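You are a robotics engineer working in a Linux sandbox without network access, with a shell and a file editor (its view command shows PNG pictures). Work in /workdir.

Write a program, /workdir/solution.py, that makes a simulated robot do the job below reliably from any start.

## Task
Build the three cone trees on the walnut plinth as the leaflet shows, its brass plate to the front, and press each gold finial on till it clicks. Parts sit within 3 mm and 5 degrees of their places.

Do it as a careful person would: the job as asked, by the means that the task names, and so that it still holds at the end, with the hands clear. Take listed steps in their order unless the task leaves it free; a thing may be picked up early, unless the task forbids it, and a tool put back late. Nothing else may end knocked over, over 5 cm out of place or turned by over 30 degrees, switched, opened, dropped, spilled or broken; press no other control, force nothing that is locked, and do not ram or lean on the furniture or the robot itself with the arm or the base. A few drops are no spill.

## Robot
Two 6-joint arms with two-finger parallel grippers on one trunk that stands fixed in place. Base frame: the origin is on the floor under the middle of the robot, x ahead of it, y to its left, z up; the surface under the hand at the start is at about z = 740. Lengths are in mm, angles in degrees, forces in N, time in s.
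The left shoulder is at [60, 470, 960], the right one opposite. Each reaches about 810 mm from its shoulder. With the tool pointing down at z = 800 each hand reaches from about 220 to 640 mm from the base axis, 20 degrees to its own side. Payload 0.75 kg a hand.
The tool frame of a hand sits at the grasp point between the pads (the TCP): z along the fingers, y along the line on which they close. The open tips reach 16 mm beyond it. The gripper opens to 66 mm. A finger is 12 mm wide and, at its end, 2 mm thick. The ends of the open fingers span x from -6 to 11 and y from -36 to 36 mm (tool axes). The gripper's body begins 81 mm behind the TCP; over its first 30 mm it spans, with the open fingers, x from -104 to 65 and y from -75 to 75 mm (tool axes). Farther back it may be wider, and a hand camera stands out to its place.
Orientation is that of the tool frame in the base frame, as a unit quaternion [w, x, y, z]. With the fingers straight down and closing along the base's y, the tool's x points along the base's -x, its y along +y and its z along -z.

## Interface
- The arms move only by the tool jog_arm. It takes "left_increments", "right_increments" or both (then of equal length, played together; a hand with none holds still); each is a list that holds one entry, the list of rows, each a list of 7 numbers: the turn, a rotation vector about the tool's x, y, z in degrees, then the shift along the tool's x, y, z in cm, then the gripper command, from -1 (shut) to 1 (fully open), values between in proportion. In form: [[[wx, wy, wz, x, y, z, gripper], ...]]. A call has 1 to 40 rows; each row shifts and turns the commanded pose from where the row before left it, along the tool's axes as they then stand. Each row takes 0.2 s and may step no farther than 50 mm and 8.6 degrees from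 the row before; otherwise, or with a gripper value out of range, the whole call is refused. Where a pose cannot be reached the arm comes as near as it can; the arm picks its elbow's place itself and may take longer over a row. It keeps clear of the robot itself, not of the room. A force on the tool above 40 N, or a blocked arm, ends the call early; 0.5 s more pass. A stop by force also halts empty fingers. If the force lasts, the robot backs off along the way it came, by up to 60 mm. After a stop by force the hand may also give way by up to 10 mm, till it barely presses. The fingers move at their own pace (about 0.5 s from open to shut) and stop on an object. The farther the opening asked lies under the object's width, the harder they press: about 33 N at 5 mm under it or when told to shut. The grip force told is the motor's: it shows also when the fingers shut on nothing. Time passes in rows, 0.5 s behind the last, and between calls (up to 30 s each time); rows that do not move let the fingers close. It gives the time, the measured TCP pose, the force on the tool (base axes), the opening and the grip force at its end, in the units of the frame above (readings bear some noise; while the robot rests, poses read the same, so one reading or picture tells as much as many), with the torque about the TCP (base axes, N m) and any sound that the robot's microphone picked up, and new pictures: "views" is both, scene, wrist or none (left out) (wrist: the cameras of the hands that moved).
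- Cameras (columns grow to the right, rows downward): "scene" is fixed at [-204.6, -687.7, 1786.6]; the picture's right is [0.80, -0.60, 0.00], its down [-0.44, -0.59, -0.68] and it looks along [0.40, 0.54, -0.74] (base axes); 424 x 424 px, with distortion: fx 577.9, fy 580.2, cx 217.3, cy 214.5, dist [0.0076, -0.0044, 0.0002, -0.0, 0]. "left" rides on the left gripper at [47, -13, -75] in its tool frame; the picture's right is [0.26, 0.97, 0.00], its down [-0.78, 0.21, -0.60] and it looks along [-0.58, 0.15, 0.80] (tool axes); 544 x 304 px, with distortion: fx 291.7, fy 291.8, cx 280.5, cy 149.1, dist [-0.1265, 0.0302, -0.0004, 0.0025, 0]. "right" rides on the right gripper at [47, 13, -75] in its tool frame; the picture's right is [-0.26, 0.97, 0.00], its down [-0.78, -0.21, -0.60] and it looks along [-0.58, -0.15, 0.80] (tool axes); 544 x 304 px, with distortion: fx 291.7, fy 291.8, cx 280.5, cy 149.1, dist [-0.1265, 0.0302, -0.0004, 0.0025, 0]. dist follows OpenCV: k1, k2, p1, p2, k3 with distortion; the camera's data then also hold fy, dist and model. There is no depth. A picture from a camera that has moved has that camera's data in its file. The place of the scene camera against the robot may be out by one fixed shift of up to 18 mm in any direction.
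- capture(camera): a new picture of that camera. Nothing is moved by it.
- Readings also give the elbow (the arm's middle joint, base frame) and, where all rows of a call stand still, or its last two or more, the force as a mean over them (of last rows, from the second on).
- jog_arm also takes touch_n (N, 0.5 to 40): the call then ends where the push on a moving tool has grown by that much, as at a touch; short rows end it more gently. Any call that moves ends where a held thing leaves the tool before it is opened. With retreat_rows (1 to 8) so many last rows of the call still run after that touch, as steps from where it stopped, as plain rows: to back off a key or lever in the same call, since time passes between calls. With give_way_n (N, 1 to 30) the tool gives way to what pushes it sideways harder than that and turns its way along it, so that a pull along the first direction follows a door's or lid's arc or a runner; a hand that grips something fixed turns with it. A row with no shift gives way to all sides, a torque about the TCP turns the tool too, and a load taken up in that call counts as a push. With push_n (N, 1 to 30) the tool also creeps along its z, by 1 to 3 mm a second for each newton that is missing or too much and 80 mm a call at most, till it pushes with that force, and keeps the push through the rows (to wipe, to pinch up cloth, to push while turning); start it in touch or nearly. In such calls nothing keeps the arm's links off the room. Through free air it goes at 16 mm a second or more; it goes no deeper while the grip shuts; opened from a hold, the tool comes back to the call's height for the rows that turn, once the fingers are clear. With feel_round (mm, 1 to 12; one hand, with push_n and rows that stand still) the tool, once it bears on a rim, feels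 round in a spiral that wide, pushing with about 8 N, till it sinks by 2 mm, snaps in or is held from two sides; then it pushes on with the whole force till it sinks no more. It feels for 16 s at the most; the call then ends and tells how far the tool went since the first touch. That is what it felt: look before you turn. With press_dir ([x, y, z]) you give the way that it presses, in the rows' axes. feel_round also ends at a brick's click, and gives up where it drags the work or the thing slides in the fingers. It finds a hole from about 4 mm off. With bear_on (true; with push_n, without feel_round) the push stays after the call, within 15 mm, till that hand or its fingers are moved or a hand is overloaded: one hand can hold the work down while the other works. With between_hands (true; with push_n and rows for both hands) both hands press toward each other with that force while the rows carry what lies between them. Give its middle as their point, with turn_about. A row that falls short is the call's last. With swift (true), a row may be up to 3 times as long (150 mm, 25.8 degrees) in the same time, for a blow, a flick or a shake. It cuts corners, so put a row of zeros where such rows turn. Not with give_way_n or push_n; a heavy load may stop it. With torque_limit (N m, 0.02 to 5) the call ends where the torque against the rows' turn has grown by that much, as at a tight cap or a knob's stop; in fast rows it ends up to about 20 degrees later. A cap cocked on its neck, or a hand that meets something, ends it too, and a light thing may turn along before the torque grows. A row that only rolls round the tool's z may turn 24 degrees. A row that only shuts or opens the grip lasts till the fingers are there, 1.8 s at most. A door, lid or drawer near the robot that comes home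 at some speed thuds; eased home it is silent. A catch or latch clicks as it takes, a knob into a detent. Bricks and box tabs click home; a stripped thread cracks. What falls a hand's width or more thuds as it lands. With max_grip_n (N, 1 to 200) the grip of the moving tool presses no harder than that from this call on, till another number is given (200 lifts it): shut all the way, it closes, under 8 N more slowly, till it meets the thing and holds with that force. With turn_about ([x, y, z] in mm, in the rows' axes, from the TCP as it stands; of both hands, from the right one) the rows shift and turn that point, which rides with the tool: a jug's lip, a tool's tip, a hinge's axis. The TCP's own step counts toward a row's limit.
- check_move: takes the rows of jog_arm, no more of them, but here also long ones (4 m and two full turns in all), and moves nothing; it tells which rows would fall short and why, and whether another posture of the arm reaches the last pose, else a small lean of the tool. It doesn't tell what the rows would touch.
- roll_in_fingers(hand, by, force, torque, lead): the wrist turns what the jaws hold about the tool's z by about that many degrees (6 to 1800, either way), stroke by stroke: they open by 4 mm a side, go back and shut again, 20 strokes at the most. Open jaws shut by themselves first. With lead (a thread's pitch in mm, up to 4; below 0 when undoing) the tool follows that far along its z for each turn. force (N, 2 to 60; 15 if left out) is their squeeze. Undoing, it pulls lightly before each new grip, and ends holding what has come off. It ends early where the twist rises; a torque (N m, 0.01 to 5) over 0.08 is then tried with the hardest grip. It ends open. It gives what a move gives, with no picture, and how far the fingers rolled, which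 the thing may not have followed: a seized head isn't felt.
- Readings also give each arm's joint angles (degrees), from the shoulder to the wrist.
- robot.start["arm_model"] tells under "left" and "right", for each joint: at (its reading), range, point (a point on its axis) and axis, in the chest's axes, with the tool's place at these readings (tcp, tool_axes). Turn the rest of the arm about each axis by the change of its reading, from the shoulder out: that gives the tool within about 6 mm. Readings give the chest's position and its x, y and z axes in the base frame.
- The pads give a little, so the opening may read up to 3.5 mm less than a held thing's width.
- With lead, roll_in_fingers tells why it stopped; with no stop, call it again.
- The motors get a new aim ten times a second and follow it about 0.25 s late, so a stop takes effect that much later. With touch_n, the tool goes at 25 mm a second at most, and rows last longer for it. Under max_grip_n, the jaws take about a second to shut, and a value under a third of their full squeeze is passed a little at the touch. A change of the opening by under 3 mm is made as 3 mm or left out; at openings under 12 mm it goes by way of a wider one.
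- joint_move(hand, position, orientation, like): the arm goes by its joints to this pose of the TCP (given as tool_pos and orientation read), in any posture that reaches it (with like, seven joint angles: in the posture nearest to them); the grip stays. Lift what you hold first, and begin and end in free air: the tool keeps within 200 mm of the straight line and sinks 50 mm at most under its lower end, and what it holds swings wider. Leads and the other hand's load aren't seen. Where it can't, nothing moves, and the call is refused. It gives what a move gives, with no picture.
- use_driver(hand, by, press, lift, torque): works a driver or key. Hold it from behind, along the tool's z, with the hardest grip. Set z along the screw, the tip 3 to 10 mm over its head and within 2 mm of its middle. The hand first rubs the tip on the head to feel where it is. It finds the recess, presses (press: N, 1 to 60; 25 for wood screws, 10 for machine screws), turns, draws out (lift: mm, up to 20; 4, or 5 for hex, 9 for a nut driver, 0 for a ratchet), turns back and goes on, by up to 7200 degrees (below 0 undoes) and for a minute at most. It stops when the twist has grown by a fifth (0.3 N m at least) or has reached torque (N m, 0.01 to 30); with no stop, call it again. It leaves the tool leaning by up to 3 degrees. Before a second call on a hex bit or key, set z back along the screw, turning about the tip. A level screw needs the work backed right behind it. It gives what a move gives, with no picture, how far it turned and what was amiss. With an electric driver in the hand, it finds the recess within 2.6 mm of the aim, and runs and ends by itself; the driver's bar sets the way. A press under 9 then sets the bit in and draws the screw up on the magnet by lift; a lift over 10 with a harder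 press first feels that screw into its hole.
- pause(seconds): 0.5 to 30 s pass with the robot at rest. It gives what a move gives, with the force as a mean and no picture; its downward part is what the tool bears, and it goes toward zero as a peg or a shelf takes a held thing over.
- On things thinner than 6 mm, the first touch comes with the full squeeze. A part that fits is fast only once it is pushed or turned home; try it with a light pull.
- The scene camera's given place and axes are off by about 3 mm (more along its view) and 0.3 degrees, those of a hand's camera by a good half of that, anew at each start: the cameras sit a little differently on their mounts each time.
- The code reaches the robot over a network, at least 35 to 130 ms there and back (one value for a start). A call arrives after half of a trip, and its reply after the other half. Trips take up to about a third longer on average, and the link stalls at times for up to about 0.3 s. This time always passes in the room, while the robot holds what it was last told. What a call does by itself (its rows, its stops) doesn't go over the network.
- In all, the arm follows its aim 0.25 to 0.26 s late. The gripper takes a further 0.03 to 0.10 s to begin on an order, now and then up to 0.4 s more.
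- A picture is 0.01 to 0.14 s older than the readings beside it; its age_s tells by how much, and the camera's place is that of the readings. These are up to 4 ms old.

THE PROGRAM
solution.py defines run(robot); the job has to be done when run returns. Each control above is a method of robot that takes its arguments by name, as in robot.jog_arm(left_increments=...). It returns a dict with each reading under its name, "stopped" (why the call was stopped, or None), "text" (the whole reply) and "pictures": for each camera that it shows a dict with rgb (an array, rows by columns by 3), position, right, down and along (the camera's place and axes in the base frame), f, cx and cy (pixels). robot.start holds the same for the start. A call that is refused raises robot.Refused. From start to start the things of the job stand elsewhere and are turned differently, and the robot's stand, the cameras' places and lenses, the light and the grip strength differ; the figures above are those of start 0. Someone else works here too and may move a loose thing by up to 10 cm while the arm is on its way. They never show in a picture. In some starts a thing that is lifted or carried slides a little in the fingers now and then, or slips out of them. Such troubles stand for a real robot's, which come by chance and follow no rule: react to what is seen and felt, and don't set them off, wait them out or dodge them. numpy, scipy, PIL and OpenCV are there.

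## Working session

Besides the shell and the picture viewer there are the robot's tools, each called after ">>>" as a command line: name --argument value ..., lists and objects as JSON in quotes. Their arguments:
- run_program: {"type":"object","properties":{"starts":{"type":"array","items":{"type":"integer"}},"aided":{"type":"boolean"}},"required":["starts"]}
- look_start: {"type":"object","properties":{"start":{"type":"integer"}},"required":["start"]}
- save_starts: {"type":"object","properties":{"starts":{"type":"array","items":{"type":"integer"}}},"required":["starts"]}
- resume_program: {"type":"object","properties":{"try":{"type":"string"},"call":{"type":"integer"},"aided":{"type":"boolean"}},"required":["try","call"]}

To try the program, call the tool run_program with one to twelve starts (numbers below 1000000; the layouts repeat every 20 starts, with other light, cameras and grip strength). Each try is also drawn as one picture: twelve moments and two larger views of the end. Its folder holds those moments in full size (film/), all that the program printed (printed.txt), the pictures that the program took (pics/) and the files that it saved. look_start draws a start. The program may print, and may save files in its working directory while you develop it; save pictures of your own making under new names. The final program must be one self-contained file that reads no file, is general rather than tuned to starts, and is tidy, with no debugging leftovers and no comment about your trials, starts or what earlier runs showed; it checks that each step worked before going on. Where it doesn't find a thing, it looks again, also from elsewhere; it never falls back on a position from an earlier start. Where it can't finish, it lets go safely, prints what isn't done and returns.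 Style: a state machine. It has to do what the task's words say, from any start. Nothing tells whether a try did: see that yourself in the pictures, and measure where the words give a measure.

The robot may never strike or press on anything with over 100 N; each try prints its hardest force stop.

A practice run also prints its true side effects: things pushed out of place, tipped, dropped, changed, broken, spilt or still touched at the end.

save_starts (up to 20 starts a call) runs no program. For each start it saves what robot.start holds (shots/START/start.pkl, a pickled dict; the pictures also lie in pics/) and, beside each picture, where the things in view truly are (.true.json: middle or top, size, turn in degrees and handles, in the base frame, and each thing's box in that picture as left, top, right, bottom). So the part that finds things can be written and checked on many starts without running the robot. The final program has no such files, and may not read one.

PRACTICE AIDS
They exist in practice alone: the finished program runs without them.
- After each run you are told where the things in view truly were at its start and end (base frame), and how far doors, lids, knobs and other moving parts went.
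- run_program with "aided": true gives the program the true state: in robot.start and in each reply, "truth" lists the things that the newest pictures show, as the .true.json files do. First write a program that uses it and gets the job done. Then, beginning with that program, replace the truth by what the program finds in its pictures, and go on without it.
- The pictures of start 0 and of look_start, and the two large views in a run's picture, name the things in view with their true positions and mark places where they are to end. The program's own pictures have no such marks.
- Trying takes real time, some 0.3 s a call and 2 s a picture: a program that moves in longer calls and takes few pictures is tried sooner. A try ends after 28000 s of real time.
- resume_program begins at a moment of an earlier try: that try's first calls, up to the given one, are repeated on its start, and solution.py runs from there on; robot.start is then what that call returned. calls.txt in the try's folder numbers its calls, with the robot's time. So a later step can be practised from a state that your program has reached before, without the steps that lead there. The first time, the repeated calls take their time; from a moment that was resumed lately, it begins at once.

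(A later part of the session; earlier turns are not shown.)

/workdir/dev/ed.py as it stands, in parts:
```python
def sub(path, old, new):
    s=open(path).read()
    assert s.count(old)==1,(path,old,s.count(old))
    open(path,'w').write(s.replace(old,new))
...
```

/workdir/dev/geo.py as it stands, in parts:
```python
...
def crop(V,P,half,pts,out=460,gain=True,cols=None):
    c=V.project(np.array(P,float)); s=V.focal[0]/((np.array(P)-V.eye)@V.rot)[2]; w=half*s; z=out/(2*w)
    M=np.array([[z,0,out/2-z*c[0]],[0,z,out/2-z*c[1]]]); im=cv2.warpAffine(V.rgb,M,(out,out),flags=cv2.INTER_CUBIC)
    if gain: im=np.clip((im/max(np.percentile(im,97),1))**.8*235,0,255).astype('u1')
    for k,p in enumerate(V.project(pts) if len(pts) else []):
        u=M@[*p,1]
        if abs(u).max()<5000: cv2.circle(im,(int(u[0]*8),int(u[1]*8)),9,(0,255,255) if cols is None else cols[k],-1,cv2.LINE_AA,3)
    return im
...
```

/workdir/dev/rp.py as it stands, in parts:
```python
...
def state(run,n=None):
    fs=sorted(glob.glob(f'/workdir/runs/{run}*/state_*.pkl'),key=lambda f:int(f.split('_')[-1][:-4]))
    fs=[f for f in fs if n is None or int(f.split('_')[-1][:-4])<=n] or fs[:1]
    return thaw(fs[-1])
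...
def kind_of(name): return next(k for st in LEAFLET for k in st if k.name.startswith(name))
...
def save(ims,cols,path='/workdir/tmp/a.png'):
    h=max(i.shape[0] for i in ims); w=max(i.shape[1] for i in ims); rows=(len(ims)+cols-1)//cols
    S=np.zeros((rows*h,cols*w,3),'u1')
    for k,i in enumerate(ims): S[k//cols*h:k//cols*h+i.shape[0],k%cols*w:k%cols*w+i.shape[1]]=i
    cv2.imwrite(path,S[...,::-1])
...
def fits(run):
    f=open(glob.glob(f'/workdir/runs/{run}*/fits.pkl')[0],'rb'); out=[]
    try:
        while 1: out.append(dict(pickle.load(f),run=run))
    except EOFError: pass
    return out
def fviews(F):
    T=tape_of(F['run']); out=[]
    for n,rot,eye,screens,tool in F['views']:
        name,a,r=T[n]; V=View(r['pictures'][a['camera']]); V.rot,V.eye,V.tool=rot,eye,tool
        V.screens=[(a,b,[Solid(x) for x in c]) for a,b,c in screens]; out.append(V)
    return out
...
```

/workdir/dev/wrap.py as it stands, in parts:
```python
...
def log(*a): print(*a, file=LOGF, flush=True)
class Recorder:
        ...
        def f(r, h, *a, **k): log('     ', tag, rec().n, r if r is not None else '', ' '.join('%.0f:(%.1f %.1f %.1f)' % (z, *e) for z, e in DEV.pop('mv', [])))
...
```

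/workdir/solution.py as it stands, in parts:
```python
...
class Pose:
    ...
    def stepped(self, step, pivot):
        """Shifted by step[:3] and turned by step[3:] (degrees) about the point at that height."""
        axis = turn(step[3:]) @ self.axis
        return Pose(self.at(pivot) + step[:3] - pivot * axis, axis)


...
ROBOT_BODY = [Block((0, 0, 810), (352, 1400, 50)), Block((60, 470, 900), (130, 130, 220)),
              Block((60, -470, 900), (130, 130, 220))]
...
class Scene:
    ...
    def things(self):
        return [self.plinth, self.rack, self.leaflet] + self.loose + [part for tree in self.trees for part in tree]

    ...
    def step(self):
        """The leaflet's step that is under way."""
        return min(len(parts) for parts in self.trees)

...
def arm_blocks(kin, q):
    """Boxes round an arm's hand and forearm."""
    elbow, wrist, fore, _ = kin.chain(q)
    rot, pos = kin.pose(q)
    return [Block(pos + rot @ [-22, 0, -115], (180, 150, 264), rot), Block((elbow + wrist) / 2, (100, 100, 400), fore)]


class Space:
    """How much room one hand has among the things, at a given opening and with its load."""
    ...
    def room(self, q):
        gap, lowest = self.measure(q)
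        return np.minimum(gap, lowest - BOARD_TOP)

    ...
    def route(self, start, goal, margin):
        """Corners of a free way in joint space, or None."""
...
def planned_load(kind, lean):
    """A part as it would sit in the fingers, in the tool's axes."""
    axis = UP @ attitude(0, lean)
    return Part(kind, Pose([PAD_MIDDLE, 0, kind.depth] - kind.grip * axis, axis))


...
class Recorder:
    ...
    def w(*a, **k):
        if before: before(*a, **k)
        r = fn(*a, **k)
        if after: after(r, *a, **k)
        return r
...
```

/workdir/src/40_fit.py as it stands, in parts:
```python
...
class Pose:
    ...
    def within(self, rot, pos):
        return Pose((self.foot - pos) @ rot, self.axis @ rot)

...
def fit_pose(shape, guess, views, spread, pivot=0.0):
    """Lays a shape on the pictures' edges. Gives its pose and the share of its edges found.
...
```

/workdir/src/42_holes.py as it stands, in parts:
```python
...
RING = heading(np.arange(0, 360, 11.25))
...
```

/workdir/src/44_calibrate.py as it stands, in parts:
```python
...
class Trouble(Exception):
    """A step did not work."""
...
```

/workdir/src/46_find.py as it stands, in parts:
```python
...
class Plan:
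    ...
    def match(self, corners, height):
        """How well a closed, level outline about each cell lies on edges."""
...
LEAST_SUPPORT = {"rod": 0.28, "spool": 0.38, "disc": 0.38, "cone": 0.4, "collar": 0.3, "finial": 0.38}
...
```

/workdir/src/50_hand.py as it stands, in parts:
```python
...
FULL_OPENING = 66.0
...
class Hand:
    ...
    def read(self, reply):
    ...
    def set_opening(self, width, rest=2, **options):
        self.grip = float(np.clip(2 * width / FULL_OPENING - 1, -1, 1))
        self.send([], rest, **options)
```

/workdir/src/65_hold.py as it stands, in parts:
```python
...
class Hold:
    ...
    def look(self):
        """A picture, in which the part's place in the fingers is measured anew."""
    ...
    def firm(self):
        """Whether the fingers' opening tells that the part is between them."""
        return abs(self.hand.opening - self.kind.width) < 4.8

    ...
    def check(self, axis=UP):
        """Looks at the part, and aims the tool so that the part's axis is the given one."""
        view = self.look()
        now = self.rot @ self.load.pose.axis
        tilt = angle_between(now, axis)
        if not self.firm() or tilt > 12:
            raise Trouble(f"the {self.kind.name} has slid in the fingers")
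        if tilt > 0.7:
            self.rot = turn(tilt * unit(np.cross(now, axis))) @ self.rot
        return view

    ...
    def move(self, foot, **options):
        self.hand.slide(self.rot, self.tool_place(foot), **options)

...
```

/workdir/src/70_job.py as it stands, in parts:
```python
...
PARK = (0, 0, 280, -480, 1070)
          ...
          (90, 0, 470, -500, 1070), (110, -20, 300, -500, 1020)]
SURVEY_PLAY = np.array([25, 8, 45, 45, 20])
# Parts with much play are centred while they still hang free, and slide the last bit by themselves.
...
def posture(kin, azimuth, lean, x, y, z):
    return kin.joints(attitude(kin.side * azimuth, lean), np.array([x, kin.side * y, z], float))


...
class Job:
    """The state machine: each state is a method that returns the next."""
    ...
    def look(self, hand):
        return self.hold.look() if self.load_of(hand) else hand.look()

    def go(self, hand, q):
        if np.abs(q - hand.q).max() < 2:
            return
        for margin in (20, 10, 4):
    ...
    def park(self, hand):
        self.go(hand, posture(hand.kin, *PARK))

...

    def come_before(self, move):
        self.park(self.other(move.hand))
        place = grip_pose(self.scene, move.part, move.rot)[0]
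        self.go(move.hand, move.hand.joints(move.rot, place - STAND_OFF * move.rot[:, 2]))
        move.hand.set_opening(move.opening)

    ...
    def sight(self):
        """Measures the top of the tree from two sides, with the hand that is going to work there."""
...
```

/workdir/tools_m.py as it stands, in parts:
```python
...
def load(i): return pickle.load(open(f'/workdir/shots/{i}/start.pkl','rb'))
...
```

```bash
cd /workdir && cat dev/pecks.py; cat > dev/t63.py <<'E'
import glob,re,collections
S=collections.defaultdict(list)
for p in sorted(glob.glob('runs/0[23]*/log.txt')):
    cur=None
    for l in open(p):
        m=re.match(r'   == (\w+) (\w+ rod)',l)
        if l.startswith('   =='):
            cur=None
            if m: cur=[p.split('/')[1][:3]+'_'+p.split('start')[1][:-8],m[1][0],0]; S[m[2]].append(cur)
        if cur and re.match(r'\s+sink \d+ False',l): cur[2]+=1
for k,v in S.items(): print(k,len(v),' '.join(f'{a}{b}:{c}' for a,b,c in v if c))
E
python dev/t63.py; cat src/25_gripper.py src/10_geometry.py
```

```text
import re,glob,sys,collections
out=collections.defaultdict(list)
for a in sys.argv[1:]:
  for f in sorted(glob.glob(f'/workdir/runs/{a}*/log.txt')):
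    role=None
    for l in open(f):
        if l.startswith('   == '): role=next(r for r in 'press rod spool disc cone collar finial'.split() if r in l)
        if l.endswith('] mate\n'): out[role].append('')
        if l.endswith('] leave\n'): role='x'; out[role].append('')
        if l.startswith('      sink') and out[role]: out[role][-1]+='.' if ' True' in l else 'F'
for k,v in out.items(): print(k,' '.join(v))
long rod 43 023_42l:2 023_47l:2 024_56l:1 026_52r:1 028_104l:1 031_100r:1 031_106l:2 031_107l:2 031_108l:2 031_111l:1 037_100r:33 037_100r:12
medium rod 42 023_47l:1 024_43r:1 024_51l:1 026_76r:7 031_100r:1 031_107l:1 031_113r:2 037_100r:1
short rod 41 021_23r:2 023_41r:1 023_42r:1 024_51l:1 024_56l:1 028_116l:1 031_113l:2


@functools.lru_cache(maxsize=None)
def gripper_solids(opening, side):
    """The gripper as convex bodies in the tool's axes: the fingers first, then the body."""
    half = opening / 2
    bodies = []
    for s in (1, -1):
        sections = [((-1, 8), 0, 2, 16.5), ((-8, 12), 0, 9, 0), ((-24, 25), 3.5, 29, -35), ((-29, 29), 5, 29, -50)]
        bodies.append(np.vstack([box(xs, (s * (half + a), s * (half + b)), (z,)) for xs, a, b, z in sections]))
    bodies += [box((-22, 21), (s * (half - 4), s * (half + 29)), (-73, -52)) for s in (1, -1)]
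    bodies.append(box((-25, 23), (-75, 75), (-100, -73)))
    bodies.append(box((-40, 12), (-16, 16), (-135, -85)))
    bodies.append([[x, y, z] for x, z in ((-104, -96), (-64, -113), (-74, -135), (-112, -118), (-40, -135))
                   for y in (-22, 22)])
    bodies.append(box((23, 64), (13 * side - 11, 13 * side + 11), (-93, -71)))
    bodies.append(np.vstack([40 * heading(np.arange(0, 360, 45.0)) + z * UP for z in (-135, -230)]))
    return [Solid(corners) for corners in bodies]


@functools.lru_cache(maxsize=None)
def gripper_points(opening, side):
    """Points spread over the gripper's outside: those of the fingers, and those of the body."""
    solids, groups = gripper_solids(opening, side), []
    for solid in solids:
        triangles = solid.corners[ConvexHull(solid.corners).simplices]
        shares = np.array([[a, b, 24 - a - b] for a in range(25) for b in range(25 - a)]) / 24
        points = (shares @ triangles).reshape(-1, 3)
        points = points[np.unique(np.floor(points / 10), axis=0, return_index=True)[1]]
        points = points[np.min([other.distance(points) for other in solids], 0) > -1]
        groups.append(np.vstack([solid.corners, points]))
    return np.vstack(groups[:2]), np.vstack(groups[2:])
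import copy
import dataclasses
import functools
import itertools

import numpy as np
import cv2
from scipy.optimize import least_squares
from scipy.sparse.csgraph import dijkstra
from scipy.spatial import ConvexHull
from scipy.spatial.transform import Rotation

UP = np.array([0.0, 0.0, 1.0])


# ----------------------------------------------------------------------------- geometry

def turn(vector):
    """Rotation matrix of a rotation vector in degrees."""
    return Rotation.from_rotvec(np.radians(vector)).as_matrix()


def turn_of(matrix):
    """Rotation vector, in degrees, of a rotation matrix."""
    return np.degrees(Rotation.from_matrix(matrix).as_rotvec())


def about(axis, degrees):
    """Rotation matrices about a coordinate axis (0, 1 or 2)."""
    a = np.radians(np.asarray(degrees, float))
    i, j = (axis + 1) % 3, (axis + 2) % 3
    m = np.zeros(a.shape + (3, 3))
    m[..., axis, axis] = 1
    m[..., i, i] = m[..., j, j] = np.cos(a)
    m[..., j, i] = np.sin(a)
    m[..., i, j] = -np.sin(a)
    return m


def unit(v):
    return v / (np.linalg.norm(v, axis=-1, keepdims=True) + 1e-12)


def angle_between(a, b):
    return float(np.degrees(np.arccos(np.clip(unit(a) @ unit(b), -1, 1))))


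def frame_of(axis):
    """A rotation whose z is the given axis."""
    x = np.cross([0.0, 1.0, 0.0], axis) if abs(axis[2]) > 0.7 else np.cross(axis, UP)
    x = unit(x)
    return np.column_stack([x, np.cross(axis, x), axis])


def heading(degrees):
    a = np.radians(degrees)
    return np.stack([np.cos(a), np.sin(a), np.zeros_like(a)], -1)


def attitude(azimuth, lean):
    """Tool pointing down, then leant by `lean` so that the fingers point toward `azimuth`."""
    return about(2, azimuth) @ about(1, 180.0 - np.asarray(lean, float))


class Solid:
    """A convex body, given by its corners."""

    def __init__(self, corners):
        hull = ConvexHull(np.asarray(corners, float))
        self.corners = hull.points[hull.vertices]
        self.planes = np.unique(np.round(hull.equations, 5), axis=0)

    def distance(self, points):
        """Signed distance of points, never overestimated."""
        return (points @ self.planes[:, :3].T + self.planes[:, 3]).max(-1)

    def blocks(self, eye, points, grow=0.0):
        """Which of the sight lines from eye to the points pass through the body."""
        start = self.planes[:, :3] @ eye + self.planes[:, 3] - grow
        rate = (points - eye) @ self.planes[:, :3].T
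        t = -start / np.where(np.abs(rate) < 1e-9, 1e-9, rate)
        enter = np.where(rate < 0, t, 0.0).max(-1)
        leave = np.where(rate >= 0, t, 1.0).min(-1)
        return np.maximum(enter, 0.0) < np.minimum(leave, 1.0)


def box(xs, ys, zs):
    return np.array([[x, y, z] for x in xs for y in ys for z in zs], float)
```

```bash
cd /workdir && cat dev/ed.py build.sh && cat > /tmp/e.py <<'E'
exec(open('/workdir/dev/ed.py').read())
J='src/70_job.py'; H='src/65_hold.py'
sub(J,'''SURVEY_PLAY = np''','''SHOW, WATCH = (45, 35, 345, -20, 1020), (45, 35, 255, -70, 1095)
SURVEY_PLAY = np''')
sub(J,'''    def come_before(self, move):''','''    def gauge(self, hold):
        """Has the other hand see from the side how a rod sits in the fingers: its foot may be out of its own hand's sight."""
        hand, other = hold.hand, self.other(hold.hand)
        self.go(hand, posture(hand.kin, *SHOW))
        self.go(other, posture(other.kin, *WATCH))
        other.set_opening(FULL_OPENING)
        own, side = hand.look(), other.look()
        side.screens += own.screens
        pose, support = fit_pose(hold.kind.shape, hold.pose(), [own, side], (3, 3, 3, 4, 4, 0), hold.kind.grip)
        if support > LEAST_SUPPORT["rod"]:
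            hold.gripped = hold.load.pose = pose.within(*own.tool)
        self.park(other)

    def come_before(self, move):''')
sub(J,'''        self.hold.look()
        if not self.hold.firm():
            raise Trouble(f"the {self.hold.kind.name} has slipped")
        return self.leave if self.move.tree is None else self.mate if self.move.views else self.sight
''','''        move, hold, before = self.move, self.hold, self.hold.gripped
        hold.look()
        if not hold.firm():
            raise Trouble(f"the {hold.kind.name} has slipped")
        if hold.kind.role == "rod" and (move.failures or hold.gripped is not before):
            self.gauge(hold)
        return self.leave if move.tree is None else self.mate if move.views else self.sight
''')
sub(H,'''        if not self.firm() or tilt > 12:''','''        if not self.firm() or tilt > (3 if self.kind.role == "rod" else 12):''')
E
python /tmp/e.py; grep -n "\.view\b" src/*.py
```

```text
def sub(path, old, new):
    s=open(path).read()
    assert s.count(old)==1,(path,old,s.count(old))
    open(path,'w').write(s.replace(old,new))
def between(path,a,b,new):
    s=open(path).read(); i=s.index(a); j=s.index(b,i)
    open(path,'w').write(s[:i]+new+s[j:])
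#!/bin/bash
cd /workdir; cat src/*.py > solution.py; [ "$1" = final ] || cat dev/wrap.py >> solution.py; python3 -m py_compile solution.py && python3 -m pyflakes solution.py 2>/dev/null | head
src/50_hand.py:22:        self.view = None
src/50_hand.py:51:        self.view = HandView(self.picture(), self.kin, self.opening)
src/50_hand.py:52:        self.q = self.view.q
src/50_hand.py:53:        return self.view
src/65_hold.py:33:        self.hand.view = view.past(Solid(self.load.surface()), *view.tool)
src/65_hold.py:34:        return self.hand.view
src/70_job.py:131:        for q in vantages(self.space(hand), hand.view.from_tool(), marks, near, ignoring + [self.scene.plinth], self.rng):
src/70_job.py:272:            hand.view = view
```

```bash
cd /workdir && cat > /tmp/e.py <<'E'
exec(open('/workdir/dev/ed.py').read())
J='src/70_job.py'
sub(J,'''            hold.gripped = hold.load.pose = pose.within(*own.tool)
        self.park(other)
''','''            hold.gripped = pose.within(*own.tool)
        self.park(other)
        hold.look()
''')
E
python /tmp/e.py; cat > dev/expG.py <<'E'
_choose = Job.choose
def choose(j): return _choose(j) if j.scene.step() < 1 else j.finish
Job.choose = choose
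Job.report = lambda j: None
_grasp = Job.grasp
def grasp(j):
    r = _grasp(j); h = j.hold; h.look(); s = j.rng.choice([-1, 1], 3)
    h.gripped = h.load.pose = h.gripped.stepped(np.array([2 * s[0], 0, 2 * s[1], 0, 4.0 * s[2], 0]), h.kind.grip); j.move.failures = 1
    return r
Job.grasp = grasp
E
./build.sh; cat dev/expG.py >> solution.py; cat > /tmp/q.py <<'E'
exec(open('/workdir/dev/rp.py').read())
S=state('037_start100',84); sc=S['scene']
for h,o in (S['hands'],S['hands'][::-1]):
    q=posture(h.kin,*SHOW); w=posture(o.kin,*WATCH); print(q,w)
    print(Space(h.kin,sc.things()+ROBOT_BODY,10,planned_load(kind_of('long'),35)).room(q[None]), Space(o.kin,sc.things()+ROBOT_BODY+arm_blocks(h.kin,q),66).room(w[None]))
    print(Space(o.kin,sc.things()+ROBOT_BODY+arm_blocks(h.kin,q),66).route(posture(o.kin,*PARK),w,20))
E
python /tmp/q.py
```

```text
[60.28 13.18 87.5  -9.95 45.18 21.41] [ 69.33  -4.43  95.52 -15.26  57.2   28.93]
[30.] [22.15]
[[ 69.33  -4.43  95.52 -15.26  57.2   28.93]]
[ 60.21  12.95  87.86 -11.11  45.54  20.72] [ 69.56  -4.12  95.15 -14.16  56.88  29.68]
[30.] [22.15]
[[ 69.56  -4.12  95.15 -14.16  56.88  29.68]]
```

>>> run_program --starts '[100,102,104,76]' --aided true

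```text
start 100: the program ran to its end; ended at 270 s after 178 calls; force stops 0; side effects: none; picture: runs/038_start100/film.png
truly, at the start (base frame, mm): medium rod middle [490.0, -80.0, 832.0], turned -90.0 degrees; medium disc middle [240.0, 235.0, 756.0], turned -90.0 degrees; striped tree cone middle [347.0, -242.0, 796.0], turned -167.0 degrees; daisy collar middle [484.0, 386.0, 756.0], turned -136.0 degrees; long rod middle [490.0, 60.0, 842.0], turned -90.0 degrees; wooden spool middle [538.0, 3.0, 763.0], turned 129.0 degrees; large disc middle [481.0, 213.0, 756.0], turned -5.0 degrees; paisley tree cone middle [474.0, -256.0, 806.0], turned -156.0 degrees; daisy collar middle [271.0, 354.0, 756.0], turned -15.0 degrees; short rod middle [490.0, -10.0, 822.0], turned -90.0 degrees; wooden spool middle [246.0, -101.0, 763.0], turned 162.0 degrees; small disc middle [392.0, 371.0, 756.0], turned 144.0 degrees; brocade tree cone middle [240.0, -265.0, 786.0], turned 50.0 degrees; daisy collar middle [288.0, 438.0, 756.0], turned -47.0 degrees; gold finial middle [436.0, -368.0, 757.0], turned 123.0 degrees; gold finial middle [355.0, -380.0, 761.0], turned -90.0 degrees
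truly, at the end (base frame, mm): medium rod middle [353.0, 96.0, 838.0], turned -67.0 degrees; wooden spool middle [258.0, 13.0, 763.0], turned -101.0 degrees; medium disc middle [239.0, 235.0, 756.0], turned -90.0 degrees; striped tree cone middle [346.0, -242.0, 796.0], turned -167.0 degrees; daisy collar middle [483.0, 386.0, 756.0], turned -136.0 degrees; long rod middle [353.0, -9.0, 848.0], turned -117.0 degrees; wooden spool middle [537.0, 3.0, 763.0], turned 129.0 degrees; paisley tree cone middle [473.0, -256.0, 806.0], turned -156.0 degrees; daisy collar middle [270.0, 354.0, 756.0], turned -15.0 degrees; short rod middle [353.0, -114.0, 828.0], turned -143.0 degrees; wooden spool middle [245.0, -101.0, 763.0], turned 162.0 degrees; small disc middle [391.0, 371.0, 756.0], turned 144.0 degrees; brocade tree cone middle [239.0, -265.0, 786.0], turned 50.0 degrees; daisy collar middle [287.0, 438.0, 756.0], turned -47.0 degrees; gold finial middle [435.0, -368.0, 757.0], turned 123.0 degrees; gold finial middle [354.0, -380.0, 761.0], turned -90.0 degrees
built [1, 1, 1] calls 178 cpu 21 MB 249

start 102: the program ran to its end; ended at 399 s after 255 calls; force stops 0; side effects: none; picture: runs/038_start102/film.png
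truly, at the start (base frame, mm): medium rod middle [540.0, -130.0, 832.0], turned -90.0 degrees; wooden spool middle [295.0, 52.0, 763.0], turned 178.0 degrees; medium disc middle [290.0, 185.0, 756.0], turned -90.0 degrees; striped tree cone middle [405.0, -315.0, 796.0], turned -90.0 degrees; daisy collar middle [511.0, 363.0, 756.0], turned -4.0 degrees; long rod middle [540.0, 10.0, 842.0], turned -90.0 degrees; large disc middle [538.0, 167.0, 756.0], turned -123.0 degrees; paisley tree cone middle [525.0, -315.0, 806.0], turned -20.0 degrees; daisy collar middle [417.0, 343.0, 756.0], turned 151.0 degrees; wooden spool middle [312.0, -35.0, 763.0], turned 20.0 degrees; small disc middle [571.0, 276.0, 756.0], turned -112.0 degrees; brocade tree cone middle [290.0, -315.0, 786.0], turned 50.0 degrees; daisy collar middle [330.0, 322.0, 756.0], turned 78.0 degrees; gold finial middle [476.0, -415.0, 757.0], turned 108.0 degrees; gold finial middle [405.0, -430.0, 761.0], turned -90.0 degrees; gold finial middle [303.0, -428.0, 757.0], turned 11.0 degrees
truly, at the end (base frame, mm): medium rod middle [404.0, 44.0, 838.0], turned -126.0 degrees; wooden spool middle [295.0, 52.0, 763.0], turned 178.0 degrees; medium disc middle [290.0, 185.0, 756.0], turned -90.0 degrees; striped tree cone middle [405.0, -315.0, 796.0], turned -90.0 degrees; daisy collar middle [511.0, 363.0, 756.0], turned -4.0 degrees; long rod middle [405.0, -61.0, 848.0], turned -94.0 degrees; wooden spool middle [302.0, -169.0, 763.0], turned -150.0 degrees; large disc middle [538.0, 167.0, 756.0], turned -123.0 degrees; paisley tree cone middle [525.0, -315.0, 806.0], turned -20.0 degrees; daisy collar middle [417.0, 343.0, 756.0], turned 151.0 degrees; short rod middle [406.0, -166.0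, 828.0], turned -30.0 degrees; wooden spool middle [312.0, -35.0, 763.0], turned 20.0 degrees; small disc middle [571.0, 276.0, 756.0], turned -112.0 degrees; brocade tree cone middle [290.0, -315.0, 786.0], turned 50.0 degrees; daisy collar middle [330.0, 322.0, 756.0], turned 78.0 degrees; gold finial middle [476.0, -415.0, 757.0], turned 108.0 degrees
trouble: the long rod has slid in the fingers
built [1, 1, 1] calls 255 cpu 34 MB 252

start 104: the program ran to its end; ended at 268 s after 178 calls; force stops 0; side effects: none; picture: runs/038_start104/film.png
truly, at the start (base frame, mm): medium rod middle [540.0, -30.0, 832.0], turned -90.0 degrees; wooden spool middle [298.0, 120.0, 763.0], turned -2.0 degrees; medium disc middle [290.0, 285.0, 756.0], turned -90.0 degrees; striped tree cone middle [405.0, -215.0, 796.0], turned -90.0 degrees; daisy collar middle [513.0, 451.0, 756.0], turned 31.0 degrees; long rod middle [540.0, 110.0, 842.0], turned -90.0 degrees; wooden spool middle [280.0, 70.0, 763.0], turned -90.0 degrees; large disc middle [567.0, 291.0, 756.0], turned 47.0 degrees; paisley tree cone middle [543.0, -242.0, 806.0], turned 84.0 degrees; daisy collar middle [422.0, 427.0, 756.0], turned 89.0 degrees; short rod middle [540.0, 40.0, 822.0], turned -90.0 degrees; wooden spool middle [301.0, -122.0, 763.0], turned -45.0 degrees; small disc middle [406.0, 326.0, 756.0], turned -5.0 degrees; brocade tree cone middle [290.0, -215.0, 786.0], turned 50.0 degrees; daisy collar middle [305.0, 410.0, 756.0], turned -90.0 degrees; gold finial middle [495.0, -330.0, 761.0], turned -90.0 degrees
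truly, at the end (base frame, mm): medium rod middle [406.0, 144.0, 838.0], turned -155.0 degrees; wooden spool middle [298.0, 120.0, 763.0], turned -2.0 degrees; medium disc middle [290.0, 285.0, 756.0], turned -90.0 degrees; striped tree cone middle [405.0, -215.0, 796.0], turned -90.0 degrees; long rod middle [406.0, 39.0, 848.0], turned -113.0 degrees; wooden spool middle [280.0, 70.0, 763.0], turned -90.0 degrees; large disc middle [567.0, 291.0, 756.0], turned 47.0 degrees; paisley tree cone middle [543.0, -242.0, 806.0], turned 84.0 degrees; short rod middle [406.0, -66.0, 828.0], turned -55.0 degrees; wooden spool middle [301.0, -122.0, 763.0], turned -45.0 degrees; small disc middle [406.0, 326.0, 756.0], turned -5.0 degrees; brocade tree cone middle [290.0, -215.0, 786.0], turned 50.0 degrees; gold finial middle [495.0, -330.0, 761.0], turned -90.0 degrees; gold finial middle [392.0, -332.0, 757.0], turned -27.0 degrees; gold finial middle [315.0, -330.0, 761.0], turned -90.0 degrees
built [1, 1, 1] calls 178 cpu 20 MB 248

start 76: the program ran to its end; ended at 287 s after 183 calls; force stops 0; side effects: none; picture: runs/038_start76/film.png
truly, at the start (base frame, mm): medium rod middle [490.0, -30.0, 832.0], turned -90.0 degrees; wooden spool middle [251.0, 212.0, 763.0], turned -29.0 degrees; medium disc middle [240.0, 285.0, 756.0], turned -90.0 degrees; striped tree cone middle [367.0, -199.0, 796.0], turned 43.0 degrees; daisy collar middle [493.0, 486.0, 756.0], turned 18.0 degrees; long rod middle [490.0, 110.0, 842.0], turned -90.0 degrees; wooden spool middle [261.0, 102.0, 763.0], turned -19.0 degrees; large disc middle [472.0, 330.0, 756.0], turned 97.0 degrees; paisley tree cone middle [475.0, -215.0, 806.0], turned -20.0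 degrees; daisy collar middle [378.0, 373.0, 756.0], turned -47.0 degrees; short rod middle [490.0, 40.0, 822.0], turned -90.0 degrees; wooden spool middle [230.0, 0.0, 763.0], turned -90.0 degrees; small disc middle [340.0, 275.0, 756.0], turned 29.0 degrees; brocade tree cone middle [277.0, -216.0, 786.0], turned 2.0 degrees; daisy collar middle [339.0, 477.0, 756.0], turned 13.0 degrees; gold finial middle [440.0, -347.0, 757.0], turned -104.0 degrees
truly, at the end (base frame, mm): medium rod middle [354.0, 144.0, 838.0], turned -85.0 degrees; wooden spool middle [251.0, 212.0, 763.0], turned -29.0 degrees; medium disc middle [240.0, 285.0, 756.0], turned -90.0 degrees; striped tree cone middle [367.0, -199.0, 796.0], turned 43.0 degrees; daisy collar middle [493.0, 486.0, 756.0], turned 18.0 degrees; long rod middle [355.0, 39.0, 848.0], turned -39.0 degrees; wooden spool middle [261.0, 102.0, 763.0], turned -19.0 degrees; large disc middle [472.0, 330.0, 756.0], turned 97.0 degrees; paisley tree cone middle [475.0, -215.0, 806.0], turned -20.0 degrees; daisy collar middle [378.0, 373.0, 756.0], turned -47.0 degrees; short rod middle [355.0, -66.0, 828.0], turned -168.0 degrees; wooden spool middle [230.0, 0.0, 763.0], turned -90.0 degrees; brocade tree cone middle [277.0, -216.0, 786.0], turned 2.0 degrees; daisy collar middle [339.0, 477.0, 756.0], turned 13.0 degrees; gold finial middle [440.0, -347.0, 757.0], turned -104.0 degrees; gold finial middle [355.0, -330.0, 761.0], turned -90.0 degrees
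built [1, 1, 1] calls 183 cpu 21 MB 249
```

```bash
cd /workdir && for r in runs/038_*; do echo $r; grep -E "==|held|gauge|TROUBLE|sink [0-9]+ False|grip " $r/log.txt | cut -c1-150; done
```

```text
runs/038_start100
   == left short rod [487.5  -8.1 746.2] tilt 0 -> 0 None lean 35 q [ 55.4  56.7  55.6 -32.9  48.6  68.7]
   grip [3.3 0.  7.3] lean 34.8 open 8.6 y off -0.1
   held 66 [1.8 0.1 7.6] lean 32.6 side 0.2 sup 0.76 open 8.6 mid [485.5  -7.8 869. ] T[488.0, -10.0, 867.0] 1
   held 67 [0.4 0.2 5.7] lean 35.9 side 0.7 sup 0.83 open 8.6 mid [487.5  -7.7 871.3] T[488.0, -10.0, 867.0] 1
   fit gauge d [ 0.7 -0.6 -3.6] foot [347.   18.2 971.2] tilt 1.9 sup 0.57 T[347.0, 18.0, 1047.0] 2
   held 74 [1.4 0.3 9. ] lean 33.1 side 0.0 sup 0.77 open 8.6 mid [ 345.3   20.  1047.2] T[347.0, 18.0, 1047.0] 2
   held 76 [1.4 0.3 9.1] lean 33.2 side 0.0 sup 0.92 open 8.6 mid [ 353.8 -115.1  866.1] T[355.0, -116.0, 866.0] 1
   == right long rod [487.5  61.8 746.2] tilt 0 -> 1 None lean 35 q [51.2 56.3 53.3 -2.  35.2  4.7]
   grip [4.3 0.  7. ] lean 35.4 open 8.4 y off 0.7
   held 110 [4.2 0.1 7.1] lean 35.1 side 0.2 sup 0.84 open 8.4 mid [485.9  62.4 887.1] T[488.0, 60.0, 887.0] 0
   held 111 [3.4 0.1 6.9] lean 33.2 side 0.5 sup 0.80 open 8.4 mid [485.3  61.9 887.6] T[488.0, 60.0, 887.0] 0
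   fit gauge d [-0.7 -0.6 -0.7] foot [345.2 -20.9 955.2] tilt 0.6 sup 0.68 T[346.0, -23.0, 1051.0] 1
   held 118 [4.5 0.2 7. ] lean 35.1 side 0.3 sup 0.87 open 8.4 mid [ 344.2  -21.  1051. ] T[346.0, -23.0, 1051.0] 1
   held 120 [4.5 0.2 7. ] lean 35.1 side 0.3 sup 0.85 open 8.4 mid [353.1  -6.7 888.4] T[355.0, -9.0, 888.0] 0
   == right medium rod [488.1 -78.1 746.2] tilt 0 -> 2 None lean 35 q [ 49.9  43.2  83.  -42.8  35.2  75.9]
   grip [0.2 0.  5.8] lean 34.5 open 8.6 y off 0.9
   held 152 [-1.1  0.1  5.5] lean 33.6 side -0.2 sup 0.88 open 8.6 mid [487.7 -78.  878. ] T[489.0, -81.0, 877.0] 0
   held 153 [0.1 0.1 7.6] lean 33.8 side -0.2 sup 0.64 open 8.6 mid [488.  -78.  875.6] T[489.0, -81.0, 877.0] 0
   fit gauge d [0.1 0.1 1.9] foot [348.5 -16.8 973. ] tilt 1.6 sup 0.69 T[348.0, -20.0, 1058.0] 1
   held 160 [-1.2  0.1  6. ] lean 33.7 side 0.0 sup 0.89 open 8.6 mid [ 346.5  -18.  1058.8] T[348.0, -20.0, 1058.0] 1
   held 162 [-1.2  0.1  6. ] lean 33.6 side 0.1 sup 0.83 open 8.6 mid [353.2 100.3 876.7] T[355.0, 98.0, 876.0] 0
   == right medium rod [487.8 -77.  746.3] tilt 0 -> 2 None lean 35 q [ 50.   43.3  82.8 -42.7  35.4  75.9]
runs/038_start102
   == left long rod [544.2  12.3 746. ] tilt 0 -> 1 None lean 35 q [42.5 52.6 60.5  2.8 33.5  3.6]
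   grip [2.1 0.  6.5] lean 34.5 open 8.4 y off -0.0
   held 67 [2.1 0.4 6.5] lean 34.1 side 0.3 sup 0.87 open 8.4 mid [544.8  13.7 887.1] T[540.0, -60.0, 822.0] 0
   held 68 [0.6 0.4 4.3] lean 33.2 side 0.2 sup 0.84 open 8.4 mid [544.3  13.9 889.8] T[540.0, -60.0, 822.0] 0
   fit gauge d [-0.3  0.2 -3.1] foot [346.7  21.5 956.9] tilt 1.4 sup 0.60 T[340.0, 20.0, 1052.0] 1
   held 75 [2.6 0.3 6.6] lean 33.9 side 0.2 sup 0.85 open 8.4 mid [ 344.9   22.9 1052.7] T[340.0, 20.0, 1052.0] 1
   held 77 [2.6 0.3 6.6] lean 33.8 side 0.2 sup 0.91 open 8.4 mid [413.1 -61.  886.7] T[409.0, -64.0, 887.0] 0
      sink 85 False 755:(-1.4 0.8 -2.5) 764:(-0.6 0.3 -4.7) 773:(0.9 0.4 -0.2) 782:(0.6 -0.3 -0.0) 791:(-0.5 0.4 0.1) 782:(-1.2 -1.4 -0.7) 779:(-1.2 0
   held 87 [1.8 0.4 7.2] lean 37.4 side 0.0 sup 0.93 open 8.7 mid [412.1 -60.8 874.4] T[407.0, -64.0, 874.0] 4
   TROUBLE 87 the long rod has slid in the fingers
   held 93 [1.8 0.5 7.2] lean 37.3 side 0.2 sup 0.87 open 8.7 mid [ 269.7  511.4 1046.4] T[266.0, 508.0, 1045.0] 49
   held 95 [1.8 0.6 7.2] lean 37.2 side 0.1 sup 0.67 open 8.7 mid [ 350.7  292.6 1094.1] T[347.0, 290.0, 1093.0] 58
   held 97 [1.8 0.4 7.2] lean 37.3 side 0.3 sup 0.84 open 8.7 mid [ 481.5  165.3 1042.9] T[478.0, 164.0, 1043.0] 51
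   held 99 [1.9 0.4 7.2] lean 37.4 side 0.3 sup 0.90 open 8.7 mid [ 209.   152.1 1068.8] T[205.0, 148.0, 1068.0] 42
   held 101 [1.8 0.4 7.2] lean 37.4 side 0.3 sup 0.93 open 8.7 mid [ 320.6  149.3 1090.3] T[317.0, 146.0, 1090.0] 41
   held 103 [1.9 0.4 7.2] lean 37.4 side 0.3 sup 0.97 open 8.7 mid [ 322.8  193.7 1077.7] T[318.0, 190.0, 1077.0] 42
   held 105 [1.8 0.4 7.2] lean 37.4 side 0.3 sup 0.93 open 8.7 mid [ 327.4  165.3 1069.7] T[322.0, 162.0, 1069.0] 53
   held 107 [1.8 0.4 7.2] lean 37.3 side 0.4 sup 0.82 open 8.7 mid [ 372.1  118.1 1059.8] T[367.0, 114.0, 1058.0] 82
   held 109 [1.8 0.5 7.2] lean 37.3 side 0.3 sup 0.91 open 8.7 mid [ 436.6  170.1 1056.9] T[431.0, 166.0, 1057.0] 36
   held 111 [1.8 0.5 7.2] lean 37.3 side 0.3 sup 0.85 open 8.7 mid [ 444.4  455.8 1103.8] T[439.0, 452.0, 1104.0] 31
   held 113 [1.8 0.4 7.2] lean 37.3 side 0.4 sup 0.89 open 8.7 mid [ 322.6  443.1 1021.4] T[317.0, 440.0, 1020.0] 51
   held 138 [1.9 0.5 7.2] lean 37.3 side 0.4 sup 0.90 open 8.7 mid [ 298.1  480.4 1091. ] T[294.0, 478.0, 1090.0] 37
   fit gauge d [-0.2  0.1  0.6] foot [343.4  22.8 942.2] tilt 4.1 sup 0.64 T[343.0, 14.0, 1037.0] 4
   held 145 [1.6 0.5 6.6] lean 37.8 side 0.5 sup 0.91 open 8.7 mid [ 347.7   17.5 1037.7] T[343.0, 14.0, 1037.0] 4
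   held 147 [1.7 0.4 6.6] lean 38.0 side 0.5 sup 0.89 open 8.7 mid [387.4  -7.7 901.8] T[383.0, -11.0, 901.0] 28
   held 149 [1.7 0.4 6.6] lean 37.9 side 0.5 sup 0.82 open 8.7 mid [335.1 -92.9 849.6] T[331.0, -96.0, 849.0] 5
   held 151 [1.7 0.5 6.6] lean 37.8 side 0.5 sup 0.87 open 8.7 mid [410.9 -57.2 887.3] T[407.0, -60.0, 887.0] 0
   == right medium rod [ 543.8 -127.7  746. ] tilt 0 -> 2 None lean 35 q [ 28.7  43.5  82.3  39.8  32.  -65.8]
   grip [2.  0.  5.9] lean 34.8 open 8.4 y off 0.4
   held 186 [ 1.3 -0.1  5.9] lean 34.2 side 0.0 sup 0.54 open 8.4 mid [ 544.5 -127.   878.8] T[540.0, -60.0, 822.0] 0
   held 187 [4.  0.2 4. ] lean 38.6 side -0.3 sup 0.46 open 8.4 mid [ 544.4 -127.   878.8] T[540.0, -60.0, 822.0] 0
   fit gauge d [2.8 2.3 0.1] foot [346.1 -18.8 971. ] tilt 1.1 sup 0.74 T[340.0, -21.0, 1056.0] 1
   held 194 [ 1.1 -0.2  6.1] lean 35.0 side 0.0 sup 0.90 open 8.4 mid [ 344.8  -17.9 1056.7] T[340.0, -21.0, 1056.0] 1
   held 196 [ 1.1 -0.2  6.1] lean 34.8 side 0.0 sup 0.70 open 8.4 mid [410.4  46.9 876. ] T[406.0, 44.0, 875.0] 0
   == right short rod [544.8 -57.6 746.1] tilt 0 -> 0 None lean 35 q [ 36.5  48.9  71.5  26.3  29.7 -41.4]
   grip [3.9 0.  6.6] lean 35.4 open 8.7 y off 0.6
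   held 229 [ 3.9 -0.1  6.6] lean 34.9 side -0.3 sup 0.74 open 8.7 mid [544.3 -56.8 867.2] T[540.0, -60.0, 867.0] 0
   held 230 [ 3.9 -0.   5.5] lean 35.1 side -0.3 sup 0.71 open 8.7 mid [544.  -57.2 868.1] T[540.0, -60.0, 867.0] 0
   fit gauge d [ 0.6  0.4 -0.8] foot [345.8 -20.9 969.1] tilt 0.9 sup 0.76 T[340.0, -24.0, 1044.0] 1
   held 237 [ 3.8 -0.2  6.5] lean 35.2 side -0.2 sup 0.87 open 8.7 mid [ 344.8  -20.3 1044.8] T[340.0, -24.0, 1044.0] 1
   held 239 [ 3.9 -0.3  6.6] lean 35.2 side -0.3 sup 0.69 open 8.7 mid [ 406.8 -159.3  867.3] T[404.0, -163.0, 867.0] 1
   == right short rod [544.1 -56.7 746.7] tilt 0 -> 0 None lean 35 q [ 36.7  48.9  71.4  26.1  29.7 -41.1]
runs/038_start104
   == left long rod [535.1 114.8 746.2] tilt 0 -> 1 None lean 35 q [ 31.2  42.6  80.8  36.9  30.8 -63. ]
   grip [2.  0.  6.5] lean 34.7 open 8.6 y off -0.0
   held 67 [2.  0.3 6.5] lean 34.4 side 0.4 sup 0.92 open 8.6 mid [537.7 114.8 889.7] T[540.0, 40.0, 822.0] 0
   held 68 [0.4 0.4 4.3] lean 34.0 side 0.3 sup 0.89 open 8.6 mid [537.6 114.9 892.8] T[540.0, 40.0, 822.0] 0
   fit gauge d [-1.   0.7 -2.3] foot [345.9  20.8 953.7] tilt 1.2 sup 0.74 T[348.0, 17.0, 1048.0] 1
   held 75 [2.6 0.1 5.6] lean 34.6 side 0.2 sup 0.89 open 8.6 mid [ 343.9   20.7 1049.5] T[348.0, 17.0, 1048.0] 1
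   held 77 [2.6 0.1 5.6] lean 34.6 side 0.1 sup 0.89 open 8.6 mid [399.8  41.7 885.4] T[404.0, 38.0, 884.0] 0
   == left short rod [536.3  44.4 746. ] tilt 0 -> 0 None lean 35 q [ 37.7  51.4  66.9  29.1  31.7 -49.7]
   grip [3.  0.  6.1] lean 35.2 open 8.6 y off 0.1
   held 111 [2.7 0.4 6.1] lean 34.9 side 0.1 sup 0.88 open 8.6 mid [536.8  44.1 868.6] T[540.0, 40.0, 868.0] 0
   held 112 [3.  0.3 5.3] lean 34.6 side 0.1 sup 0.82 open 8.6 mid [536.2  44.8 869. ] T[540.0, 40.0, 868.0] 0
   fit gauge d [-0.7  0.5 -0.7] foot [344.7  22.1 970.3] tilt 0.7 sup 0.71 T[348.0, 17.0, 1045.0] 1
   held 119 [2.9 0.2 5.2] lean 34.8 side 0.1 sup 0.91 open 8.6 mid [ 344.4   21.1 1046.8] T[348.0, 17.0, 1045.0] 1
   held 121 [3.  0.3 5.2] lean 34.7 side 0.1 sup 0.77 open 8.6 mid [402.2 -62.5 864.2] T[406.0, -67.0, 863.0] 1
   == left medium rod [536.5 -25.6 746. ] tilt 0 -> 2 None lean 35 q [46.7 60.2 49.2  0.9 33.6 -2.8]
   grip [1.9 0.  6.6] lean 34.9 open 8.6 y off -0.2
   held 153 [1.6 0.4 6.5] lean 34.6 side 0.0 sup 0.91 open 8.6 mid [536.8 -25.3 876.7] T[540.0, -30.0, 876.0] 0
   held 154 [4.  0.3 8.5] lean 38.0 side 0.5 sup 0.80 open 8.6 mid [538.2 -26.4 873.6] T[540.0, -30.0, 876.0] 0
   fit gauge d [-0.7  0.5  3. ] foot [342.8  20.4 973.8] tilt 0.7 sup 0.68 T[346.0, 17.0, 1059.0] 1
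   held 161 [1.9 0.3 5.5] lean 34.5 side 0.0 sup 0.89 open 8.6 mid [ 342.2   20.9 1060.3] T[346.0, 17.0, 1059.0] 1
   held 163 [1.9 0.3 5.5] lean 34.5 side 0.0 sup 0.91 open 8.6 mid [401.5 143.5 876.3] T[406.0, 140.0, 875.0] 0
   == left medium rod [536.8 -25.4 746. ] tilt 0 -> 2 None lean 35 q [46.6 60.2 49.1  1.  33.6 -2.8]
runs/038_start76
   == right medium rod [491.7 -28.  746.2] tilt 0 -> 2 None lean 35 q [ 41.2  46.9  75.9  28.5  29.4 -47.5]
   grip [2.3 0.  5.9] lean 34.9 open 8.4 y off 0.3
   held 67 [2.  0.4 5.9] lean 34.2 side -0.2 sup 0.61 open 8.6 mid [489.3 -29.1 875.8] T[490.0, 40.0, 822.0] 0
   held 68 [2.5 0.3 6.6] lean 32.7 side 0.1 sup 0.60 open 8.6 mid [488.6 -30.  874.8] T[490.0, 40.0, 822.0] 0
   fit gauge d [-0.5 -0.3 -0.3] foot [344.1 -20.8 973. ] tilt 1.5 sup 0.69 T[342.0, -24.0, 1059.0] 1
   held 75 [2.3 0.4 6.5] lean 33.3 side -0.1 sup 0.83 open 8.6 mid [ 342.4  -21.8 1059.3] T[342.0, -24.0, 1059.0] 1
   held 77 [3.1 0.3 6.6] lean 33.6 side 0.1 sup 0.48 open 8.6 mid [355.  145.7 868. ] T[356.0, 144.0, 868.0] 1
   == left short rod [491.5  41.7 746.2] tilt 0 -> 0 None lean 35 q [ 53.9  48.8  71.8 -41.9  40.6  72.9]
   grip [2.  0.  7.2] lean 35.0 open 8.6 y off 0.8
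   held 110 [2.2 0.4 7.1] lean 34.6 side 0.5 sup 0.93 open 8.6 mid [491.9  40.6 867.3] T[490.0, 39.0, 867.0] 1
   held 111 [ 4.1 -0.   5.4] lean 31.8 side 0.1 sup 0.92 open 8.6 mid [487.8  40.5 867.6] T[490.0, 39.0, 867.0] 1
   fit gauge d [ 0.7 -0.5  0.7] foot [341.8  22.7 970.4] tilt 0.8 sup 0.67 T[341.0, 22.0, 1045.0] 1
   held 118 [2.8 0.1 5.3] lean 34.2 side 0.6 sup 0.92 open 8.6 mid [ 341.9   23.7 1046.2] T[341.0, 22.0, 1045.0] 1
   held 120 [2.9 0.1 5.3] lean 34.1 side 0.6 sup 0.93 open 8.6 mid [359.4 -68.5 865.1] T[358.0, -71.0, 864.0] 0
      sink 133 False 756:(-0.4 0.7 -1.0) 754:(0.0 0.1 -0.5) 751:(0.6 -1.3 1.8) 749:(0.7 -1.3 4.2) 749:(0.7 -1.3 4.2)
   == left long rod [491.  111.8 746.2] tilt 0 -> 1 None lean 35 q [ 33.2  37.8  90.3  42.7  31.1 -75. ]
   grip [3.  0.  6.8] lean 35.0 open 8.4 y off -0.5
   held 156 [3.1 0.2 6.8] lean 34.2 side 0.5 sup 0.91 open 8.6 mid [491.5 111.3 887.4] T[490.0, 110.0, 887.0] 2
   held 157 [4.4 0.2 9.3] lean 32.3 side 0.2 sup 0.92 open 8.6 mid [491.1 112.2 884.6] T[490.0, 110.0, 887.0] 2
   fit gauge d [-1.2  0.9  3.5] foot [346.6  18.4 955. ] tilt 2.1 sup 0.73 T[343.0, 18.0, 1050.0] 2
   held 164 [3.5 0.1 5.6] lean 33.5 side 0.6 sup 0.92 open 8.6 mid [ 343.6   20.3 1050.7] T[343.0, 18.0, 1050.0] 2
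   held 166 [3.5 0.1 5.6] lean 33.4 side 0.5 sup 0.89 open 8.6 mid [355.   41.9 883.5] T[355.0, 40.0, 882.0] 1
   == left long rod [490.9 111.3 746.2] tilt 0 -> 1 None lean 35 q [ 33.3  37.8  90.3  42.7  31.1 -75. ]
```

```bash
cd /workdir && sed -n 3,14p runs/038_start102/log.txt | cut -c1-200; grep -o "holes.*" runs/038_start102/log.txt; for f in runs/02[68]*/log.txt runs/031*/log.txt runs/038*/log.txt; do grep -A1 "\] mate" $f | grep "go " | sed 's/.*miss \[//; s/\]//' | awk '{print $3}'; done | sort -n | head -20 | tr '\n' ' '; cat > /tmp/q.py <<'E'
exec(open('/workdir/dev/rp.py').read())
run='038_start102'
F=[f for f in fits(run) if f['name']=='HOLE'][0]
V=fviews(F); ims=[]
for v in V:
    ims.append(crop(v,F['guess'][0],18,np.vstack([F['pose'][0]+5.4*RING,F['guess'][0]]),400))
    ims.append(v.rgb)
save(ims,2)
E
python /tmp/q.py
```

```text
[48 t78 c15] choose
   == left long rod [544.2  12.3 746. ] tilt 0 -> 1 None lean 35 q [42.5 52.6 60.5  2.8 33.5  3.6]
[48 t78 c16] sight
      go right 1 [ -2.7 -26.7 114.   -1.3  92.8  -0.2] miss [ 0.9 -0.9 -0.2]
      go left 1 [ 67.2  53.8  58.7 -22.4  46.3  49.7] miss [ -0.5   6.9 -18.3]
      go left 1 [56.6 45.2 69.3 -2.5 42.  16.6] miss [-0.9  0.3 -1.8]
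   fit measured d [ 1.3 -0.9  0.1] foot [410.3 -58.6 774.1] tilt 0.0 sup 0.97 T[540.0, -60.0, 822.0] 0
[53 t101 c16] approach
      go left 1 [42.6 40.  74.   3.  32.6  3.8] miss [-1.  -0.5 -1. ]
   fit approach d [ 0.3  0.3 -0. ] foot [544.6  12.6 746. ] tilt 0.1 sup 0.83 T[540.0, 10.0, 842.0] 0
[56 t105 c17] grasp
   grip [2.1 0.  6.5] lean 34.5 open 8.4 y off -0.0
holes [ 408.8 -162.6  774.   409.   -57.7  774.   409.2   47.2  774. ]
holes [ 408.8 -162.8  774.3  408.9  -57.8  774.3  409.    47.2  774.3]
-27.5 -19.9 -17.4 -16.6 -16.4 -15.8 -15.5 -15.5 -15.4 -15.3 -15.1 -15. -14.8 -14.8 -14.4 -14.2 -13.2 -13.2 -12.9 -12.5 
```

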